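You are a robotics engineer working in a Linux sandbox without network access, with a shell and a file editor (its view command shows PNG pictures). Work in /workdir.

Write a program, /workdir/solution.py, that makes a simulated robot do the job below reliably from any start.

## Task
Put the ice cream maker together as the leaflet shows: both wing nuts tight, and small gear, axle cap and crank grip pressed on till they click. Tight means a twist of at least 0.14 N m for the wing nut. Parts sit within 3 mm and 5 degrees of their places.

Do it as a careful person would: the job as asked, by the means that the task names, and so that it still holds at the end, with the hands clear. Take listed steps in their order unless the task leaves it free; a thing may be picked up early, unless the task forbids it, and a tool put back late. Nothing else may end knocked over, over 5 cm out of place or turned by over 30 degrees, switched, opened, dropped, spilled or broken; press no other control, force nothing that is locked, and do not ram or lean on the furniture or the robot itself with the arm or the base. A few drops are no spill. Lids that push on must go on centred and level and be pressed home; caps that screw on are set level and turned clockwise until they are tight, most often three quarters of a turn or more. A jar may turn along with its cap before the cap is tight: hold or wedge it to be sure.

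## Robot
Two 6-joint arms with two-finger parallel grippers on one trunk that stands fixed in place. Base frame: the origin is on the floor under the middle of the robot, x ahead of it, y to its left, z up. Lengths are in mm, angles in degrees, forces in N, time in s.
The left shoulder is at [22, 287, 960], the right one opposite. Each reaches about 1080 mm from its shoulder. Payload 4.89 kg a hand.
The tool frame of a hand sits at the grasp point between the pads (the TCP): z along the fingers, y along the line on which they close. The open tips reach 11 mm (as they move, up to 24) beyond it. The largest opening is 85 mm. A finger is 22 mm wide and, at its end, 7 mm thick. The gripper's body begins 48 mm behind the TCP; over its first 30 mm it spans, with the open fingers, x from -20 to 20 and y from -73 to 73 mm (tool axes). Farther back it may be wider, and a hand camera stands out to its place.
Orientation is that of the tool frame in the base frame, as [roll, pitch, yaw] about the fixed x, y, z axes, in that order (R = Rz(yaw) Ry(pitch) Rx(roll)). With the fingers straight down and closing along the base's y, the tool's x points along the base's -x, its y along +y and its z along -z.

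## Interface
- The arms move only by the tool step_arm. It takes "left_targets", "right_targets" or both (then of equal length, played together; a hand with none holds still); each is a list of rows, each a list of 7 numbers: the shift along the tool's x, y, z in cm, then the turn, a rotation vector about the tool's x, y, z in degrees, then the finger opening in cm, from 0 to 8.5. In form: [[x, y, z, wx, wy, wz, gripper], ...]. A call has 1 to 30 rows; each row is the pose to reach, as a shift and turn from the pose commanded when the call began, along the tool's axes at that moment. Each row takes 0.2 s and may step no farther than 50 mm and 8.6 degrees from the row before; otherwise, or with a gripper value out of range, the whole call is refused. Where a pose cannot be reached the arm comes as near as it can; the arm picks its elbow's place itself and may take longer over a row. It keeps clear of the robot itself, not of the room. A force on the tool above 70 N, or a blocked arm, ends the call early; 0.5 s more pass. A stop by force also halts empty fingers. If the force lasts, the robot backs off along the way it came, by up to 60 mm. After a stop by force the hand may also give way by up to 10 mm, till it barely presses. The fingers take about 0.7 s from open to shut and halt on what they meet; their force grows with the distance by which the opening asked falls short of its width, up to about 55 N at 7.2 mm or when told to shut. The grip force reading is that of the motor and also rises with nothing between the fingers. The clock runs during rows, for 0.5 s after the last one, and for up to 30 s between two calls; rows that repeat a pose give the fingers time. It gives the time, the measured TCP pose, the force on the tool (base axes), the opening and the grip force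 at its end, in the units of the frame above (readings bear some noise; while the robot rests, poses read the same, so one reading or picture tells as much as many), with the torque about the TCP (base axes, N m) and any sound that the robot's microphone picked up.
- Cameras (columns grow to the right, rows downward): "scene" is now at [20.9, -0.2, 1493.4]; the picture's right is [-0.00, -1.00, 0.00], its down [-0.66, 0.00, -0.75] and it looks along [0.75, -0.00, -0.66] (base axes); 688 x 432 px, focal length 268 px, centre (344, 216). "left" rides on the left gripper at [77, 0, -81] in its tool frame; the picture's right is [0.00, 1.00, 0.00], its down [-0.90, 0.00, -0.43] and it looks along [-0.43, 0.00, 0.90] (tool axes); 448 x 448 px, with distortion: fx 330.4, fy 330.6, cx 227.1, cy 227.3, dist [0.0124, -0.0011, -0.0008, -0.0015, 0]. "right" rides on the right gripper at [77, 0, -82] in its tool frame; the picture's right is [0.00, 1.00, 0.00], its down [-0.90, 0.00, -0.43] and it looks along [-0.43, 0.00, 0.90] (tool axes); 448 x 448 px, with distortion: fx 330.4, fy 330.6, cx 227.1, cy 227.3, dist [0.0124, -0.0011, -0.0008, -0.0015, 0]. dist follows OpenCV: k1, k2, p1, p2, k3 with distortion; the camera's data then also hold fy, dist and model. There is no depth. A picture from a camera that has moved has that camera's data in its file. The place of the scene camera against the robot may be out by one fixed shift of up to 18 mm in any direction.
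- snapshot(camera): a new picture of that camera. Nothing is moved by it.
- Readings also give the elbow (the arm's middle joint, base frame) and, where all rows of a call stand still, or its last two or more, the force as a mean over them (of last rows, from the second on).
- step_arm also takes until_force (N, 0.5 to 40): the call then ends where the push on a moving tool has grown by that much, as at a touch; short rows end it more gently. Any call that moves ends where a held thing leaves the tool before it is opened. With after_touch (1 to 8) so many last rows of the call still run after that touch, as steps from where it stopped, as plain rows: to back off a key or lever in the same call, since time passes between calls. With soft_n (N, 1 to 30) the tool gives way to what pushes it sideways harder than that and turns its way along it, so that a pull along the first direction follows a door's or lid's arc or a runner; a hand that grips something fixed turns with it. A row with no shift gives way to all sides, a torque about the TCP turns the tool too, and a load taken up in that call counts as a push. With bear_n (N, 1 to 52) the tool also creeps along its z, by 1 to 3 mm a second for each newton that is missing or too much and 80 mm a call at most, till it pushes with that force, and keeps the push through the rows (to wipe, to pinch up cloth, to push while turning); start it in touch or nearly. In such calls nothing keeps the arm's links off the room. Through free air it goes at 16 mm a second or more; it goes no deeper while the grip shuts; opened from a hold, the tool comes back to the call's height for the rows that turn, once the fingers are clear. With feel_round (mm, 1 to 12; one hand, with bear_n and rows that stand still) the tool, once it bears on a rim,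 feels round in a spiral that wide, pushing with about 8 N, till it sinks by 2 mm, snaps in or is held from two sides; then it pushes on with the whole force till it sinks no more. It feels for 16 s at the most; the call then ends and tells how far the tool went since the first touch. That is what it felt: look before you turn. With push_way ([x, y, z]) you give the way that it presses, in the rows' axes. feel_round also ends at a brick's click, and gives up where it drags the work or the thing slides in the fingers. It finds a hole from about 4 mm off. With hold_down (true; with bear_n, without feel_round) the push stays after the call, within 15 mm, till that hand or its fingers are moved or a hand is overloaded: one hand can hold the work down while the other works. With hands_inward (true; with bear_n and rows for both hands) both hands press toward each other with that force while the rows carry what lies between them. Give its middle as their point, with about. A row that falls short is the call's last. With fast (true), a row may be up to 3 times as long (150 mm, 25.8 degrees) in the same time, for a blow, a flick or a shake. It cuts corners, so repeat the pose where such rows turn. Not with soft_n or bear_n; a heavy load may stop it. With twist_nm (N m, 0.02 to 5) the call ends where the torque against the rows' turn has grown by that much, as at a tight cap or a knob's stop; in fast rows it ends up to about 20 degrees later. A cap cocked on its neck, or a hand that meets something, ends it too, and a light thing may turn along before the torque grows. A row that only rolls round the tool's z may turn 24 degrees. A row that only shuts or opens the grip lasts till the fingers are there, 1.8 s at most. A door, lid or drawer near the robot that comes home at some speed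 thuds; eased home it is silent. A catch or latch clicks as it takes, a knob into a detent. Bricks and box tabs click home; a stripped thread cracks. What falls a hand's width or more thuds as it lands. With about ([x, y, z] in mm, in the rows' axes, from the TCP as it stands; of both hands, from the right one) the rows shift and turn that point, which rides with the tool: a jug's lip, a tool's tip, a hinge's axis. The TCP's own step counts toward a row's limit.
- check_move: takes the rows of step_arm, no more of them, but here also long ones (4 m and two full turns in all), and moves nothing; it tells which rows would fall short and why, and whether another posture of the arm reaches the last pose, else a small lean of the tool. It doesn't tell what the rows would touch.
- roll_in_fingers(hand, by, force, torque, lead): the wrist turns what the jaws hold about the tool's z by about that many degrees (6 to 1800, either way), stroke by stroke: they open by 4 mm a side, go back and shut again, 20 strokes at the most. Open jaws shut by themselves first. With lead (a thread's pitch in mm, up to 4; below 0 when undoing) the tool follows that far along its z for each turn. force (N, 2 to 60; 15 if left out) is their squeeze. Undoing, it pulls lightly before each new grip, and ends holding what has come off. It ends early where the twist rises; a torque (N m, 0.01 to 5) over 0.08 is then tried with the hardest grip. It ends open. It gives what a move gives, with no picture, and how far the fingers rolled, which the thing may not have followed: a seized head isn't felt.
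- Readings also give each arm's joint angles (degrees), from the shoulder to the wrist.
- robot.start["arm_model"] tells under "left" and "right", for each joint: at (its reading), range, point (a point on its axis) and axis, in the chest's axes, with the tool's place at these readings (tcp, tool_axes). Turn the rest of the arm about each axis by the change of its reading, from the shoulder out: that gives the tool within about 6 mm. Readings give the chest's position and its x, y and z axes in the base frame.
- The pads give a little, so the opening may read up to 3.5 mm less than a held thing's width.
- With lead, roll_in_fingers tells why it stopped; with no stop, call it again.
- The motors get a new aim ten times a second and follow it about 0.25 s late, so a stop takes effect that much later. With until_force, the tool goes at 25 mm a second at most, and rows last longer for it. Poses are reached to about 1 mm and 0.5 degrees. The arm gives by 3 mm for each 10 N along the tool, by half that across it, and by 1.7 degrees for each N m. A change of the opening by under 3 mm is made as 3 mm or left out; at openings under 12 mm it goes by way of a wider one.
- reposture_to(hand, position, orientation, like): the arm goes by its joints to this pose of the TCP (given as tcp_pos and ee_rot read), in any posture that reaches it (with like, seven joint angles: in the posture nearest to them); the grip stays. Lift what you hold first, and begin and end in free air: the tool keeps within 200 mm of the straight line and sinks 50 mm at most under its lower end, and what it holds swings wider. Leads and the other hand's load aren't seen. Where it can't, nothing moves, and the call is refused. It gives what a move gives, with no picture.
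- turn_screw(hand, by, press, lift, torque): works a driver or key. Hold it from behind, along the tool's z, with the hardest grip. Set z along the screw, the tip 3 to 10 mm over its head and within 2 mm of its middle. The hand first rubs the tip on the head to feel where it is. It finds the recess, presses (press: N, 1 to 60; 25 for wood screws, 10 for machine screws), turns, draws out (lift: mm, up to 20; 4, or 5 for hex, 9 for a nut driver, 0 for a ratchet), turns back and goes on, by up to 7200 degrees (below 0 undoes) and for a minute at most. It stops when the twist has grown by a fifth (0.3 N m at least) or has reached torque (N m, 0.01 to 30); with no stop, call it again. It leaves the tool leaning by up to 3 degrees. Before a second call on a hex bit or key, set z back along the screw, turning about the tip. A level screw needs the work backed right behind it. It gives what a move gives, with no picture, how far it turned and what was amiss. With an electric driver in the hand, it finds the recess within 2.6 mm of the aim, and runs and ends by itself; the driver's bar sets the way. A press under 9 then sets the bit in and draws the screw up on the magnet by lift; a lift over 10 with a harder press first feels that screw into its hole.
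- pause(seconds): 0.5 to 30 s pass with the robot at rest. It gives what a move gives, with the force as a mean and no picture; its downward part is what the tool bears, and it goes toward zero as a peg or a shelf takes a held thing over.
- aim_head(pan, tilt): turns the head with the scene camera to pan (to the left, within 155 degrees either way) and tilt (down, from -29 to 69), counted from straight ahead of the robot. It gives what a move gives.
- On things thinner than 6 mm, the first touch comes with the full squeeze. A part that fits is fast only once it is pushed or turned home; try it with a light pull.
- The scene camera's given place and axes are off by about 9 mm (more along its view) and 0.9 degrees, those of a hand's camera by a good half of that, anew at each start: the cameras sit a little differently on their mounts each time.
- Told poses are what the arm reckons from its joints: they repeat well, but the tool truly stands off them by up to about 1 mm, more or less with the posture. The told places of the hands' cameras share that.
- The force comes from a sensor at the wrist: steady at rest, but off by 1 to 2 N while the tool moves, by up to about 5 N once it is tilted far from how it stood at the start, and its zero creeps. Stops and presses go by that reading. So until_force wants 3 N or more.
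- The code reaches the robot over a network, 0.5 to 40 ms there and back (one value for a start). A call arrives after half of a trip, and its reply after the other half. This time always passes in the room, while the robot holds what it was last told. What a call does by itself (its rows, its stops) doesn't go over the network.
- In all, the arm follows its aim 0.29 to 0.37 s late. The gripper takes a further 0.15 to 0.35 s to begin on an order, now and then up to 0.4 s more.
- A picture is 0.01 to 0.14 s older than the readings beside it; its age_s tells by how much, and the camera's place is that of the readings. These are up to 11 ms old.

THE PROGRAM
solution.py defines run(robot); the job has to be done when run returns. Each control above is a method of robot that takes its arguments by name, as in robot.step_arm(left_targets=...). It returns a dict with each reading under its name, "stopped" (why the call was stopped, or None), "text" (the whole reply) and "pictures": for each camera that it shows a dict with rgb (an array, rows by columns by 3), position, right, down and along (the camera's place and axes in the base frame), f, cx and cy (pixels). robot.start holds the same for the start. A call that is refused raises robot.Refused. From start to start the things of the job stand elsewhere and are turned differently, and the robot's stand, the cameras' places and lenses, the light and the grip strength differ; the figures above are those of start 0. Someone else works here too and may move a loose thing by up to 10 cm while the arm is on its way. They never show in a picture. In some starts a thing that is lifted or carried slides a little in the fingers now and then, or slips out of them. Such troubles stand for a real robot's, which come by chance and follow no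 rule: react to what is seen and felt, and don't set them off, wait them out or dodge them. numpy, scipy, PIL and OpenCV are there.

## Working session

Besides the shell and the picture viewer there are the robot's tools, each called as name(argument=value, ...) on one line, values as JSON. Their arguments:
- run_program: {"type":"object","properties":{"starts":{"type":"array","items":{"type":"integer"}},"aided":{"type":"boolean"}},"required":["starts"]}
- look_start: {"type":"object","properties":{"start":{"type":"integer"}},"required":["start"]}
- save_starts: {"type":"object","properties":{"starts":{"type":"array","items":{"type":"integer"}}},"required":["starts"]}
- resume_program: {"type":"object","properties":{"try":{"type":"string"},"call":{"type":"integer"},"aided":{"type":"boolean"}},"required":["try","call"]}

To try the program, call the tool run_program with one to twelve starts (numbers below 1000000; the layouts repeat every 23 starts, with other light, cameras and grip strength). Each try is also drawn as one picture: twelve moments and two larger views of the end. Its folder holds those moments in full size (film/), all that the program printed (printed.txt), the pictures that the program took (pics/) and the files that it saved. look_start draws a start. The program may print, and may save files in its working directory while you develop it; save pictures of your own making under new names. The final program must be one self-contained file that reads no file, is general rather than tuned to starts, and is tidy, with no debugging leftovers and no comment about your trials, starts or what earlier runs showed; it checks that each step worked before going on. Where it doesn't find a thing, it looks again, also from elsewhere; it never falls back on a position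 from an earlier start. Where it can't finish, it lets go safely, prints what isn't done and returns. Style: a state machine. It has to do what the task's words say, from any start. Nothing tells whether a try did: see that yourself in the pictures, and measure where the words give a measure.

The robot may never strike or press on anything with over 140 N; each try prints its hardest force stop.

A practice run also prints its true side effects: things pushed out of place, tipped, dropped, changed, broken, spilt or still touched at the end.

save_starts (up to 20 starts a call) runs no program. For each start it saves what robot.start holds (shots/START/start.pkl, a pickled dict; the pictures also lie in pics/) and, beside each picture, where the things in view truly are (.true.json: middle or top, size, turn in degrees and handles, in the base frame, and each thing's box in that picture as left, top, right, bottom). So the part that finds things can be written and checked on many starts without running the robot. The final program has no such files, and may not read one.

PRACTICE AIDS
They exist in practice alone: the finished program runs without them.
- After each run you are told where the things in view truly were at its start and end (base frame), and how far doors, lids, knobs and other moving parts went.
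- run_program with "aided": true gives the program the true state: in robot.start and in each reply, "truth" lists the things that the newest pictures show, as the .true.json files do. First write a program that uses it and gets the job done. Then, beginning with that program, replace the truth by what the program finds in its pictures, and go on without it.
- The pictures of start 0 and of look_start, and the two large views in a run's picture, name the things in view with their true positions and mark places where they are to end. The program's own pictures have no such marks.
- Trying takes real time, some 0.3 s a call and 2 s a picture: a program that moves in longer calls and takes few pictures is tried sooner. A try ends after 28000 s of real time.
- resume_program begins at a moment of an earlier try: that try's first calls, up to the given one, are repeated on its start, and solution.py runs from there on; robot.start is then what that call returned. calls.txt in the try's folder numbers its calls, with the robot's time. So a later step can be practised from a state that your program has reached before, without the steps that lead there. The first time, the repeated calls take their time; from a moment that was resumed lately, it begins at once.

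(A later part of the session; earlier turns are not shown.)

```bash
cd /workdir && cat src/60_space.py src/80_handling.py src/55_arms.py
```

```text
# ---------------------------------------------------------------- room for the hands

SPARE, READY, HOUSING = 11.0, 60.0, 64.0


def backed(tools, distance):
    """Tool poses drawn back along the fingers."""
    return tools @ frame((0, 0, -distance))


def finger_points(opening, length=33):
    tip = fingertip(opening)
    return np.array([(x, side * (opening / 2 + y), tip - back) for back in range(0, length, 8) for side in (-1, 1)
                     for x in np.linspace(-11, 11, 5) for y in np.linspace(0, 13 if back else 7, 3)])


def body_points(opening):
    """Points on the linkage, the body and the camera of a hand."""
    links = [(x, side * y, z) for z in range(-20, -81, -15) for side in (-1, 1) for x in (-20, 0, 20)
             for y in np.linspace(opening / 2 * (z > -48),
                                  np.interp(z, (-65, -20), (62 + 0.13 * opening, opening / 2 + 25)), 4)]
    barrel = [(x, y, z) for z in range(-85, -250, -22) for x, y in circle(39, 12)]
    return np.vstack([links, barrel, lattice((30, 15, 15), 15) + (68, 0, -98)])


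def clearance(relief, tools, points):
    """How high points that ride with the tool stay over a relief, for each of many tool poses."""
    gaps = [np.zeros(0)]
    for start in range(0, len(tools), 1000):
        some = tools[start:start + 1000]
        cloud = points @ some[:, :3, :3].transpose(0, 2, 1) + some[:, None, :3, 3]
        gaps.append((cloud[..., 2] - relief.under(cloud)).min(axis=1))
    return np.concatenate(gaps)


class Space:
    """The room that a relief leaves to the hands; the leaflet and all far from the board count as walls."""

    def __init__(self, relief, board, leaflet):
        cells = np.moveaxis(np.indices((*relief.heights.shape, 1))[..., 0], 0, -1)
        points = CELL * cells + (*relief.corner, 0)
        (x, y, _), (behind, aside, _) = (np.moveaxis(apply(inverse(pose), points), -1, 0) for pose in (board, leaflet))
        walls = np.max([2.5 * (x - 340), 50 * (abs(y) > 500), (1.8 * behind + 10) * (abs(aside) < 215)], axis=0)
        walls = np.minimum(walls, 280) - BOARD_HEIGHT
        self.board = board
        self.relief = Relief(relief.corner, np.maximum(relief.heights, np.float32(board[2, 3] + walls)))
        self.tight, self.near, self.wide, self.roomy, self.far = map(self.relief.grown, (2, 6, 10, 22, 56))
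        bare = (abs(self.relief.heights - board[2, 3]) < 1).astype(np.uint8)
        self.room = Relief(relief.corner, CELL * cv2.distanceTransform(bare, cv2.DIST_L2, 5))

    def wrist_gap(self, arm, tools):
        housings = np.nan_to_num(arm.solve(tools)[1])
        return (housings[..., 2] - self.far.under(housings)).min(axis=-1) - HOUSING

    def strain(self, arm, tools, lift):
        """The price for an arm of reaching tool poses from behind, and of rising from them."""
        poses = np.array([tools, backed(tools, READY), tools + (frame(UP * lift) - np.eye(4))])
        return np.where(self.wrist_gap(arm, tools) > 0, arm.strain(poses).max(axis=0), np.inf)

    def crowding(self, tools, width, sink):
        """The price of how near a hand comes to things about tool poses; fingers may touch down sink too early."""
        fingers, body = finger_points(width + SPARE), body_points(width + SPARE)
        gaps = clearance(self.tight, tools, np.vstack([fingers, finger_points(width, 1)]))
        prices = 0.4 * np.clip(1 - gaps / 2, 0, 1) + 3 * np.maximum(1 - gaps, 0) / sink
        prices[gaps <= 1 - sink] = np.inf
        checks = [(self.wide, body, 0, 3, 12), (self.near, fingers, 0, -999, 1), (self.near, fingers, READY / 2, 1, 5),
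                  (self.near, fingers, READY, 1, 5), (self.wide, body, READY, 4, 12)]
        for relief, points, back, least, ample in checks:
            alive = np.isfinite(prices)
            gaps = clearance(relief, backed(tools[alive], back), points)
            prices[alive] += np.where(gaps > least, 0.4 * np.clip(1 - gaps / ample, 0, 1), np.inf)
        return prices

    def passable(self, arm, tools, points):
        """Which tool poses leave enough room for free travel."""
        return (clearance(self.roomy, tools, points) > 14) & (self.wrist_gap(arm, tools) > 5)

    def shown(self, spots, eyes):
        """For each eye, the share of the spots that it can see."""
        rays = unit(eyes[:, None] - spots)[:, :, None] * np.arange(14, 220, 3)[:, None] + spots[:, None]
        return np.all(rays[..., 2] > self.relief.under(rays), axis=2).mean(axis=1)

    def free_spots(self, count):
        """Spots on the mat with room around them, well apart."""
        spots = apply(self.board, lattice((150, 420, 0), 6))
        score, chosen = np.minimum(self.room.under(spots), 85) - abs(spots[:, 1]) / 30, []
        for _ in range(count):
            chosen.append(spots[np.argmax(score)])
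            score[np.linalg.norm(spots - chosen[-1], axis=1) < 110] = -np.inf
        return chosen
# ---------------------------------------------------------------- moving among the things

# Views of half the board: the spot against the board's middle, the distance, the azimuth and the lean.
SURVEY = [(35, 10, 340, -15, 44), (75, 90, 370, -55, 28), (-85, 110, 350, -10, 15), (85, 260, 380, 5, 36),
          (-85, 290, 360, 45, 18), (55, 400, 360, -40, 25), (-55, 410, 350, -5, 12)]
LIFTS = (0, 20, 40, 65, 90, 120, 150, 190, 240)


class Trouble(Exception):
    """Something did not go as planned; onward is the state to go on with, if that is not the usual one."""

    def __init__(self, message, onward=None):
        super().__init__(message)
        self.onward = onward


class Crew:
    """Both arms at the table: they travel clear of things and of each other, and find places to look from."""

    def __init__(self, robot):
        self.link = Link(robot)
        self.arms = [Arm(self.link, name) for name in ('left', 'right')]
        self.scene = None

    def space(self, *but):
        return Space(self.scene.relief(*but), self.scene.board, self.scene.leaflet)

    def other(self, arm):
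        return self.arms[arm is self.arms[0]]

    def airspace(self):
        """The room for free travel; while something is missing, it may stand anywhere."""
        relief = self.scene.relief()
        if missing := self.scene.missing():
            height = max(np.ptp(thing.shape.vertices[:, 2]) for thing in missing) + 5
            relief = relief.with_points(apply(self.scene.board, lattice((200, 470, 0), CELL) + UP * height))
        return Space(relief, self.scene.board, self.scene.leaflet)

    def route(self, arm, goal, opening):
        """The lowest clear way to a goal: straight up, over by the joints, straight down."""
        space, start = self.airspace(), arm.aim
        loads = [apply(thing.held, thing.shape.skin(200)) for thing in self.scene.things if thing.held is not None]
        hand = [part(width) for part in (finger_points, body_points) for width in (arm.width, opening)]
        points, ends = np.vstack(hand + loads), []
        for pose in (start, goal):
            raised = np.array([arm.in_reach(shifted(pose, UP * lift)) for lift in LIFTS])
            clear = np.flatnonzero(space.passable(arm, raised, points))
            ends.append([(LIFTS[k], raised[1:k + 1], raised[k]) for k in clear])
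        for (_, up, high), (_, down, over) in sorted(itertools.product(*ends), key=lambda two: two[0][0] + two[1][0]):
            arc = arm.arc(high, over)
            if arc and space.passable(arm, np.array(arc), points).all():
                rise, fall = ([pose for a, b in zip(way, way[1:]) for pose in arm.line(a, b)]
                              for way in ([start, *up], [*down[::-1], goal]))
                return rise, arc, fall
        raise Trouble('there is no clear way')

    def travel(self, arm, goal, opening=None):
        """Takes a hand to a pose, and changes its opening on the way; the other hand makes room."""
        self.park(self.other(arm))
        self.go(arm, goal, opening)

    def go(self, arm, goal, opening):
        rise, arc, fall = self.route(arm, goal, arm.width if opening is None else opening)
        stopped = arm.follow(rise)
        arm.opening = arm.opening if opening is None else opening
        stopped = stopped or arm.follow(arc + arc[-1:] * bool(fall) + fall + [goal] * 2)
        if max(gap(arm.pose, goal)) > 2:
            arm.aim = arm.pose
        if stopped and 'left the tool' in stopped:
            raise Trouble('the part has slipped out of the hand')
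        if stopped or gap(arm.pose, goal)[0] > 12:
            raise Trouble('the move was cut short')

    def park(self, *arms):
        for arm in arms:
            place = frame((520, 500 * arm.side, 1030), DOWNWARD)
            if gap(arm.pose, place)[0] > 40:
                self.go(arm, place, None)

    def survey(self, arm, shift):
        """Pictures of an arm's half of the board."""
        views = []
        for x, y, distance, azimuth, lean in SURVEY:
            spot = self.scene.board[:3, 3] + (x + shift, arm.side * (y + shift), 0)
            self.travel(arm, arm.in_reach(arm.watching(spot, distance, arm.side * (azimuth + shift), lean)), WIDE_OPEN)
            views.append(arm.photograph())
        return views

    def views_of(self, spot, radius, count, *but, arm=None, best_lean=34):
        """Pictures of a spot from several sides, as near as a thing of that radius allows."""
        arm = arm or min(self.arms, key=lambda arm: np.linalg.norm(arm.base - spot))
        choices = np.array(list(itertools.product((0, 35, 80, 150), range(-120, 121, 20), (10, 22, 34, 46, 58))))
        tools = np.array([arm.watching(spot, 175 + 1.3 * radius + more, heading(spot - arm.base) + azimuth, lean)
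                          for more, azimuth, lean in choices])
        eyes = (tools @ arm.mount)[:, :3, 3]
        points = np.vstack([finger_points(WIDE_OPEN), body_points(WIDE_OPEN)])
        shown = self.space(*but).shown(spot + lattice((1, 1, 0), 1) * min(0.6 * radius, 20), eyes)
        prices = arm.strain(tools) + choices[:, 0] / 70 + abs(choices[:, 2] - best_lean) / 30 + 4 * (1 - shown)
        prices[~self.airspace().passable(arm, tools, points)] = np.inf
        views = []
        while len(views) < count and np.isfinite(prices.min()):
            best = np.argmin(prices + abs(arm.solve(tools)[0][:, 5] - arm.solve(arm.pose)[0][5]) / 150)
            self.travel(arm, tools[best], WIDE_OPEN)
            views.append(arm.photograph())
            apart = np.degrees(np.arccos(np.clip(unit(eyes - spot) @ unit(eyes[best] - spot), -1, 1)))
            prices += 4 * np.maximum(1 - apart / 42, 0)
        return views
# ---------------------------------------------------------------- the arms

UPPER_ARM, FOREARM, WRIST_SIDE, WRIST_LINK, HAND = 425.0, 392.0, 134.0, 100.0, 242.0
DOWNWARD = np.diag([-1.0, 1.0, -1.0])
WIDE_OPEN = 85.0
GIVE = np.array([0.15, 0.15, 0.3])  # mm for each N, along the tool's axes


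def tool_axes(azimuth, lean):
    """Fingers that lean from straight down toward an azimuth, the camera behind them."""
    return turn(UP, azimuth) @ turn((0, 1, 0), -lean) @ DOWNWARD


def blend(start, end, share):
    spin = Rotation.from_rotvec(share * rotvec(start[:3, :3].T @ end[:3, :3]), degrees=True)
    return frame(start[:3, 3] + share * (end[:3, 3] - start[:3, 3]), start[:3, :3] @ spin.as_matrix())


def gap(one, other):
    """The distance and the angle between two poses."""
    return (np.linalg.norm(one[:3, 3] - other[:3, 3]), np.linalg.norm(rotvec(one[:3, :3].T @ other[:3, :3])))


class Link:
    """The connection to the robot, with its newest readings and the sounds that it has heard."""

    def __init__(self, robot):
        self.robot, self.readings, self.sounds = robot, robot.start, []

    def step(self, **arguments):
        self.readings = self.listen(self.robot.step_arm(**arguments))
        trace(arguments, self.readings)  #DEV
        return self.readings['stopped']

    def snapshot(self, camera):
        return self.listen(self.robot.snapshot(camera=camera))['pictures'][camera]

    def listen(self, reply):
        self.sounds += [line for line in reply['text'].splitlines() if line.startswith('heard')]
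        return reply

    def heard(self, sound):
        return any(sound in line for line in self.sounds)


class Arm:
    """One arm: its kinematics, its plain moves and its camera; aim is the pose last commanded."""

    def __init__(self, link, name):
        self.link, self.name = link, name
        start = link.robot.start
        self.base = np.add(start['chest position'], start['arm_model'][name]['point'][0])
        self.side = np.sign(self.base[1])
        self.aim, self.opening = self.pose, min(self.width, WIDE_OPEN)
        self.mount = inverse(self.pose) @ told_pose(start['pictures'][name])
        self.correction = np.eye(4)

    def reading(self, key):
        return np.array(self.link.readings[f'{self.name}_{key}'], float)

    @property
    def pose(self):
        return frame(self.reading('tcp_pos'), Rotation.from_euler('xyz', self.reading('ee_rot'), True).as_matrix())

    @property
    def width(self):
        return float(self.reading('width'))

    def solve(self, poses):
        """Joint angles for tool poses (NaN out of reach), and the middles of the two wrist housings."""
        x, z, hub = poses[..., :3, 0], poses[..., :3, 2], poses[..., :3, 3] - HAND * poses[..., :3, 2] - self.base
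        radius = np.maximum(np.hypot(hub[..., 0], hub[..., 1]), WRIST_SIDE)
        azimuth = np.arctan2(hub[..., 1], hub[..., 0]) + self.side * np.arcsin(WRIST_SIDE / radius)
        out = np.stack([np.cos(azimuth), np.sin(azimuth), 0 * azimuth], -1)
        across = np.cross(UP, out)
        link = unit(np.cross(z, across))
        wrist = hub - WRIST_LINK * link
        far, high = dot(wrist, out), wrist[..., 2]
        bend = (far ** 2 + high ** 2 - UPPER_ARM ** 2 - FOREARM ** 2) / (2 * UPPER_ARM * FOREARM)
        elbow = np.arccos(np.where(abs(bend) <= 1, bend, np.nan))
        shoulder = np.arctan2(far, high) - np.arctan2(FOREARM * np.sin(elbow), UPPER_ARM + FOREARM * bend)
        angles = [-self.side * azimuth, shoulder, elbow,
                  shoulder + elbow + np.arctan2(link[..., 2], dot(link, out)),
                  np.pi / 2 + self.side * np.arcsin(np.clip(dot(z, across), -1, 1)),
                  self.side * np.arctan2(dot(np.cross(link, x), z), -dot(link, x))]
        housings = np.stack([wrist, wrist + self.side * WRIST_SIDE * across], -2) + self.base
        return np.degrees(np.stack(angles, -1)), housings

    def pose_at(self, angles):
        azimuth, shoulder, elbow, pitch, swivel, roll = np.radians(angles)
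        out = np.array([np.cos(azimuth), -self.side * np.sin(azimuth), 0])
        across, rise = np.cross(UP, out), pitch - shoulder - elbow
        link = np.cos(rise) * out + np.sin(rise) * UP
        z = np.sin(swivel) * np.cross(across, link) - self.side * np.cos(swivel) * across
        x = self.side * np.sin(roll) * np.cross(z, link) - np.cos(roll) * link
        place = (self.base - self.side * WRIST_SIDE * across + WRIST_LINK * link + HAND * z
                 + UPPER_ARM * (np.sin(shoulder) * out + np.cos(shoulder) * UP)
                 + FOREARM * (np.sin(shoulder + elbow) * out + np.cos(shoulder + elbow) * UP))
        return frame(place, np.c_[x, np.cross(z, x), z])

    def strain(self, poses):
        """How awkward poses are for the arm: 0 when easy, infinite when out of reach."""
        _, shoulder, elbow, pitch, swivel, roll = np.moveaxis(self.solve(poses)[0], -1, 0)
        fits = ((elbow > 13) & (elbow < 150) & (shoulder < 100) & (abs(pitch - 105) < 150)
                & (abs(swivel - 90) < 68) & (abs(roll) < 170))
        return np.where(fits, np.maximum(34 - elbow, 0) ** 2 / 300 + (roll / 250) ** 2, np.inf)

    def in_reach(self, pose):
        """A pose, drawn toward the shoulder as far as it takes to reach it."""
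        inward = unit((self.base - pose[:3, 3]) * (1, 1, 0))
        poses = np.array([shifted(pose, inward * distance) for distance in range(0, 200, 3)])
        return poses[np.argmax(self.solve(poses)[0][:, 2] > 11)]

    def follow(self, poses, **options):
        """Runs through poses, a row each, and tells why it was stopped, if it was."""
        while poses:
            count = 1
            while count < min(len(poses), 30) and gap(self.aim, poses[count])[1] < 135:
                count += 1
            steps = [inverse(self.aim) @ pose for pose in poses[:count]]
            stopped = self.rows([[*step[:3, 3], *rotvec(step[:3, :3])] for step in steps], **options)
            if stopped or gap(self.aim, poses[count - 1])[0] > 20:
                return stopped or 'out of reach'
            poses = poses[count:]
        return None

    def rows(self, steps, **options):
        """Runs through shifts and turns from the present aim, along the tool's axes."""
        targets = np.c_[steps, np.full(len(steps), self.opening)] / (10, 10, 10, 1, 1, 1, 10)
        stopped = self.link.step(**{f'{self.name}_targets': targets.tolist()}, **options)
        reached = not stopped and 'out of reach' not in self.link.readings['text']
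        self.aim = self.aim @ nudged(np.eye(4), steps[-1], np.zeros(3)) if reached else self.pose
        return stopped

    def line(self, start, end, pace=45.0):
        distance, angle = gap(start, end)
        count = int(max(distance / pace, angle / 7.8)) + 1
        return [blend(start, end, (k + 1) / count) for k in range(count)]

    def arc(self, start, end):
        """The poses along the way by the joints; none where an end is out of reach."""
        first, last = self.solve(np.array([start, end]))[0]
        if np.isnan(first + last).any():
            return None
        fine = [self.pose_at(angles) for angles in np.linspace(first, last, 13)]
        effort = np.cumsum([0] + [max(np.divide(gap(a, b), (44, 7.4))) + 1e-6 for a, b in zip(fine, fine[1:])])
        shares = np.interp(np.linspace(0, effort[-1], int(effort[-1]) + 2), effort, np.linspace(0, 1, 13))
        return [self.pose_at(first + share * (last - first)) for share in shares[1:]]

    def move(self, pose, pace=45.0, rest=1, **options):
        return self.follow(self.line(self.aim, pose, pace) + [pose] * rest, **options)

    def shift(self, shift, pace, **options):
        return self.move(self.in_reach(shifted(self.aim, shift)), pace, **options)

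    def settle(self, pose):
        """Corrects the last bit of a move; the arm goes in whole millimetres."""
        error = (pose - self.pose)[:3, 3]
        if abs(error).max() > 0.7:
            self.move(shifted(self.aim, error.round()))

    def creep(self, pose, pace, force):
        """Moves till the tool touches, and tells how far it stays short; an early touch is tried again."""
        for limit in (force, force + 3):
            if not self.move(pose, pace, until_force=limit) or gap(self.pose, pose)[0] < 4:
                break
        return gap(self.pose, pose)[0]

    def peck(self, aside, lift, depth, force):
        """Lifts the tool, steps aside and lowers it till it touches, to a depth under its present place."""
        here = shifted(self.aim, UP * (self.pose - self.aim)[2, 3])
        raised, over, low = (shifted(here, shift) for shift in (UP * lift, aside + UP * lift, aside - UP * depth))
        way = self.line(self.aim, raised, 4) * bool(lift) + self.line(raised, over, 4) * bool(np.any(aside))
        return self.follow(way + self.line(over, low, 2.5) + [low], until_force=force)

    def bear(self, force):
        """Moves by as much as the arm gives when the force on the tool changes by so much."""
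        return self.rows([[*(force @ self.pose[:3, :3]) * -GIVE, 0, 0, 0]] * 2)

    def roll(self, angle, pace, **options):
        """Sets the opening, then turns about the fingers' axis."""
        angles = np.linspace(0, angle, int(abs(angle) / pace) + 2)
        return self.rows([[0, 0, 0, 0, 0, roll] for roll in angles], **options)

    def grip(self, opening):
        self.opening = float(np.clip(opening, 0, WIDE_OPEN))
        self.rows([np.zeros(6)] * 2)

    def photograph(self):
        picture = self.link.snapshot(self.name)
        picture['n'] = (CALLS[0], self.name, self.width)  #DEV
        return View(picture, told_pose(picture) @ self.correction, self.pose, [(fingers(self.width), self.pose)])

    def watching(self, spot, distance, azimuth, lean):
        """The tool pose from which the camera looks at a spot; lean is that of its line of sight."""
        camera = turn(UP, azimuth) @ turn((0, 1, 0), -lean) @ np.array([[0, 1, 0], [1, 0, 0], [0, 0, -1]])
        return frame(spot - distance * camera[:, 2], camera) @ inverse(self.mount)
```

```bash
cd /workdir && cat src/00_head.py src/20_shapes.py src/25_parts.py
```

```text
"""Puts the ice cream maker together with two arms.

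The hand cameras survey the table, calibrate themselves from these pictures and find the parts by
fitting models to their outlines. A state machine then takes the parts in the leaflet's order: it
looks closely, plans a grasp, stands the part up first where need be, lines it up by sight, feels it
into place, screws or presses it fast and checks the result. Lengths are in mm, angles in degrees.
"""
import itertools
from collections import namedtuple
from operator import itemgetter

import cv2
import numpy as np
from scipy.spatial.transform import Rotation

first = itemgetter(0)
# ---------------------------------------------------------------- the shapes of things
# Each stands as in the finished machine, its origin at its foot; the studs lie along y.

STUD_Y, AXLE_X, PIN_X = 73.5, 57.0, 31.0
BOARD_HEIGHT, DASHER_STAND = 9.0, (-65, 170, 0)
WING = [(5.6, 0.6), (11.9, 3.9), (16.4, 12.2), (15.5, 15.8), (12.9, 17.9), (8, 15.2), (4.8, 8.6)]


def tube(outside, bore, count=24):
    return lathe(outside + [(bore, outside[-1][1]), (bore, outside[0][1])], closed=True, count=count)


def post(radius, low, high, at=(0, 0)):
    return lathe([(radius, low), (radius, high - 1), (radius - 1, high)], at, count=16)


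def cog(count, root, tip, widths, phase=0.0):
    flank = np.c_[np.linspace(root, tip, 3), widths]
    tooth = np.vstack([flank * (1, -1), flank[::-1]])
    return prism(np.vstack([tooth @ turn(UP, phase + 360 * k / count)[:2, :2].T for k in range(count)]), 0, 10)


def both_ends(*solids):
    return [*solids, *[placed(solid, frame(rotation=turn(UP, 180))) for solid in solids]]


def fingertip(width):
    """How far the fingers reach beyond the tool's point at an opening."""
    return 24 - 13 * ((width - 10) / 75) ** 2


def fingers(width):
    inner, tip = width / 2 - 0.6, fingertip(width) + 0.6
    side = [(inner, tip), (inner, -48), (max(inner + 36, 57), -48), (inner + 26, tip - 42), (inner + 15, tip - 38),
            (inner + 14.5, tip - 8), (inner + 8.5, tip)]
    edgewise = np.array([[0, 0, 1], [1, 0, 0], [0, 1, 0]])
    return Shape(*both_ends(placed(prism(side, -11.8, 11.8, (inner + 7, -20)), frame(rotation=edgewise))))


def pad(inner, outer):
    """A slab of a wide-open finger's pad, in the tool's frame."""
    corner = np.array([5.75, 5.3]) + circle(5.25, 16)[:5]
    face = np.vstack([(11, -26.9), corner, corner[::-1] * (-1, 1), (-11, -26.9)])
    return placed(prism(face, inner, outer), frame(rotation=turn((1, 0, 0), 90)))


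PADS = Shape(*both_ends(pad(42.7, 44), pad(44, 49.3)))
PAD_BACKS = Shape(*both_ends(box((-7, 7), (44.2, 58), (-26.8, 2)), box((-10, 8.5), (44.2, 75), (-40, -26.7))))
BOARD = Shape(box((-150, 150), (-420, 420), (-BOARD_HEIGHT, -0.05)), box((-142, 142), (-412, 412), (-0.05, 0)))
LEAFLET = Shape(placed(box((0, 1), (-210, 210), (0, 297)), frame(UP * 4.5, turn((0, 1, 0), 29.3))))
HOLDERS = Shape(*[box((x - 12, x + 12), (y - 5.2, y + 5.2), (0, 8)) for x, y in ((50, -185), (50, -275), (107, -230))],
                *[box((-65 + a, -65 + 3.4 * a), (y - 5, y + 5), (0, 40)) for a in (-2.5, 2.5) for y in (138, 202)],
                rod(9, 0, 4, (-65, 170)), rod(4.8, 0, 9, (-30, 280)))
TUB = Shape(lathe([(71.6, 0), (78, 79), (69, 79), (63.5, 12)], count=48), tube([(47.5, 12), (47.5, 20)], 44.5, 48),
            *both_ends(box((-26.7, 26.7), (66.6, 82.3), (102.6, 107.5)), rod(3, 107.5, 130, (0, STUD_Y)),
                       box((-11, 11), (68, 81), (79, 102.6))))
CAN = Shape(lathe([(42.3, 0), (42.6, 77), (39.9, 78.2), (41.3, 2)], count=48), tube([(8.3, 2), (8.3, 8)], 5.5))
DASHER = Shape(post(4.8, 0, 121), *[box((-2, 2), (-36.5, 36.5), z) for z in ((5, 14), (29.5, 38), (53, 61.5))],
               *both_ends(box((-2, 2), (28.5, 36.5), (5, 61.5))))
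COVER = Shape(tube([(40, 0), (40, 5.3), (44.3, 5.3), (44.3, 7.1), (11.7, 11.5), (11.7, 21.5)], 5, 48))
BRIDGE = Shape(prism([(-14, -87.7), (14, -87.7), (14, -20), (64.8, -12.5), (69.8, -7.8), (69.8, 7.8), (64.8, 12.5),
                      (14, 20), (14, 87.7), (-14, 87.7)], 0, 8.7, (0, 0)),
               *both_ends(box((14, 26.7), (63, 87.7), (0, 8.7)), box((-26.7, -14), (63, 87.7), (0, 8.7)),
                          rod(3.3, 0, 8.7, (0, STUD_Y))),
               rod(8.2, 0, 8.7), post(4.7, 8.7, 39, (AXLE_X, 0)))
NUT = Shape(tube([(7, 0), (7, 8.4)], 3, 16),
            *both_ends(placed(prism(WING, -1.35, 1.35), frame(rotation=turn((1, 0, 0), 90)))))
BUSH = Shape(tube([(8, 0), (8, 7), (12, 7), (12, 17)], 5.1))
SPACER = Shape(tube([(12, 0), (12, 9)], 5.2))
GEAR = Shape(cog(10, 11.35, 17.75, (2.2, 2.1, 0.8)), rod(5, 0, 10))
WHEEL = Shape(cog(28, 38.4, 44.7, (2.73, 2.14, 0.75), 180 / 28), rod(5, 0, 10),
              *[rod(6.7, 0, 10, at) for at in circle(24, 6)[1:]], post(3.9, 10, 30, (PIN_X, 0)))
CAP = Shape(lathe([(9.1, 0), (9.1, 12.5), (5.5, 15.5)]), rod(4.9, 0, 10))
GRIP = Shape(lathe([(8.5, 0), (7.8, 8), (10.7, 21), (11.3, 27), (9.5, 33), (4.5, 36)]), rod(4, 0, 10))

# The tub with the bridge on its studs.
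BRIDGE_SEAT = frame(UP * 108)
FRAME = Shape((TUB.vertices, TUB.faces), placed((BRIDGE.vertices, BRIDGE.faces), BRIDGE_SEAT))

# What tells a part from the same one turned half round.
BRIDGE_MARK = Shape(post(4.7, 8.7, 39, (AXLE_X, 0)))
WHEEL_MARK = Shape(post(3.9, 10, 30, (PIN_X, 0)), rod(6.7, 9.9, 10, (-24, 0)))
# ---------------------------------------------------------------- the kinds of parts

# Colours as logarithms against the mat's: middle and spread of red - green, blue - green and green.
COLOURS = {
    'mat': ((0.0, 0.0, -0.1), (0.04, 0.04, 0.3)),
    'white': ((0.16, 0.11, 0.05), (0.04, 0.05, 0.28)),
    'dark': ((0.22, 0.04, -1.0), (0.07, 0.09, 0.4)),
    'wood': ((0.34, -0.1, 0.05), (0.05, 0.09, 0.13)),
    'tan': ((0.41, -0.26, -0.15), (0.04, 0.1, 0.17)),
    'yellow': ((0.28, -0.26, 0.08), (0.04, 0.13, 0.12)),
    'brass': ((0.33, -0.75, -0.35), (0.1, 0.28, 0.3)),
    'orange': ((0.9, -0.9, -1.1), (0.12, 0.4, 0.45)),
    'red': ((0.95, 0.08, -0.55), (0.3, 0.1, 0.5)),
    'teal': ((-0.45, 0.16, -0.1), (0.2, 0.06, 0.3)),
}

# A kind shows its colours best at level above the ground, and looks the same after a turn by period
# about its axis (0: after any turn). Its rests are the ways in which it can lie, as turns from standing;
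# after a fall, it may also lie in one of its tumbles. A mark shows which way round it is.
Kind = namedtuple('Kind', 'name shape colours level period rests tumbles mark', defaults=((), None))
STANDING, UPSIDE_DOWN = np.eye(3), turn((1, 0, 0), 180)


def lying(tilt, roll=0):
    return turn((1, 0, 0), tilt) @ turn(UP, roll)


KINDS = {kind.name: kind for kind in [
    Kind('tub', TUB, ['orange'], 50, 180, [STANDING]),
    Kind('can', CAN, ['white', 'dark'], 78, 0, [STANDING], [lying(90)]),
    Kind('dasher', DASHER, ['white'], 40, 180, [STANDING], [lying(90, 90)]),
    Kind('cover', COVER, ['white'], 7, 0, [STANDING]),
    Kind('bridge', BRIDGE, ['teal'], 14, 360, [STANDING], mark=BRIDGE_MARK),
    Kind('wheel', WHEEL, ['red'], 8, 360, [STANDING], mark=WHEEL_MARK),
    Kind('gear', GEAR, ['yellow', 'brass'], 8, 36, [STANDING], [lying(90)]),
    Kind('bush', BUSH, ['yellow', 'brass'], 12, 0, [STANDING, UPSIDE_DOWN, lying(70), lying(90)]),
    Kind('spacer', SPACER, ['dark'], 8, 0, [STANDING, lying(90)]),
    Kind('cap', CAP, ['white'], 11, 0, [STANDING, lying(90)], [UPSIDE_DOWN]),
    Kind('grip', GRIP, ['wood', 'tan'], 15, 0, [STANDING, lying(86)]),
    Kind('nut', NUT, ['yellow', 'brass'], 7, 180,
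         [STANDING, lying(90), lying(90, 17), lying(90, -17), lying(121), lying(148)]),
]}

# The leaflet's steps. A part's seat is where its foot ends up in the tub's frame; before it is fastened
# it stands proud of that. On the way down it passes gates: each is the part that it has to be centred
# on, and the height at which they meet. A press fit takes a force of up to press.
Step = namedtuple('Step', 'title name seat gates proud press', defaults=(0, 0))
STEPS = [
    Step('cream can', 'can', (0, 0, 12), [('tub', 20)]),
    Step('dasher', 'dasher', (0, 0, 15), [('can', 90), ('can', 20)]),
    Step('can cover', 'cover', (0, 0, 84), [('dasher', 136), ('can', 90)]),
    Step('gear bridge', 'bridge', (0, 0, 108), [('tub', 130)]),
    Step('left wing nut', 'nut', (0, STUD_Y, 117), [('bridge', 130)], 6),
    Step('right wing nut', 'nut', (0, -STUD_Y, 117), [('bridge', 130)], 6),
    Step('flanged bush', 'bush', (0, 0, 109.5), [('dasher', 136), ('bridge', 116.7)]),
    Step('wheel spacer', 'spacer', (AXLE_X, 0, 117), [('bridge', 147)]),
    Step('small gear', 'gear', (0, 0, 126), [('bridge', 136)], 1, 62),
    Step('crank wheel', 'wheel', (AXLE_X, 0, 126), [('bridge', 147), ('gear', 136)]),
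    Step('axle cap', 'cap', (AXLE_X, 0, 137), [('bridge', 147)], 1, 54),
    Step('crank grip', 'grip', (AXLE_X + PIN_X, 0, 136), [('wheel', 156)], 3, 32),
]
```

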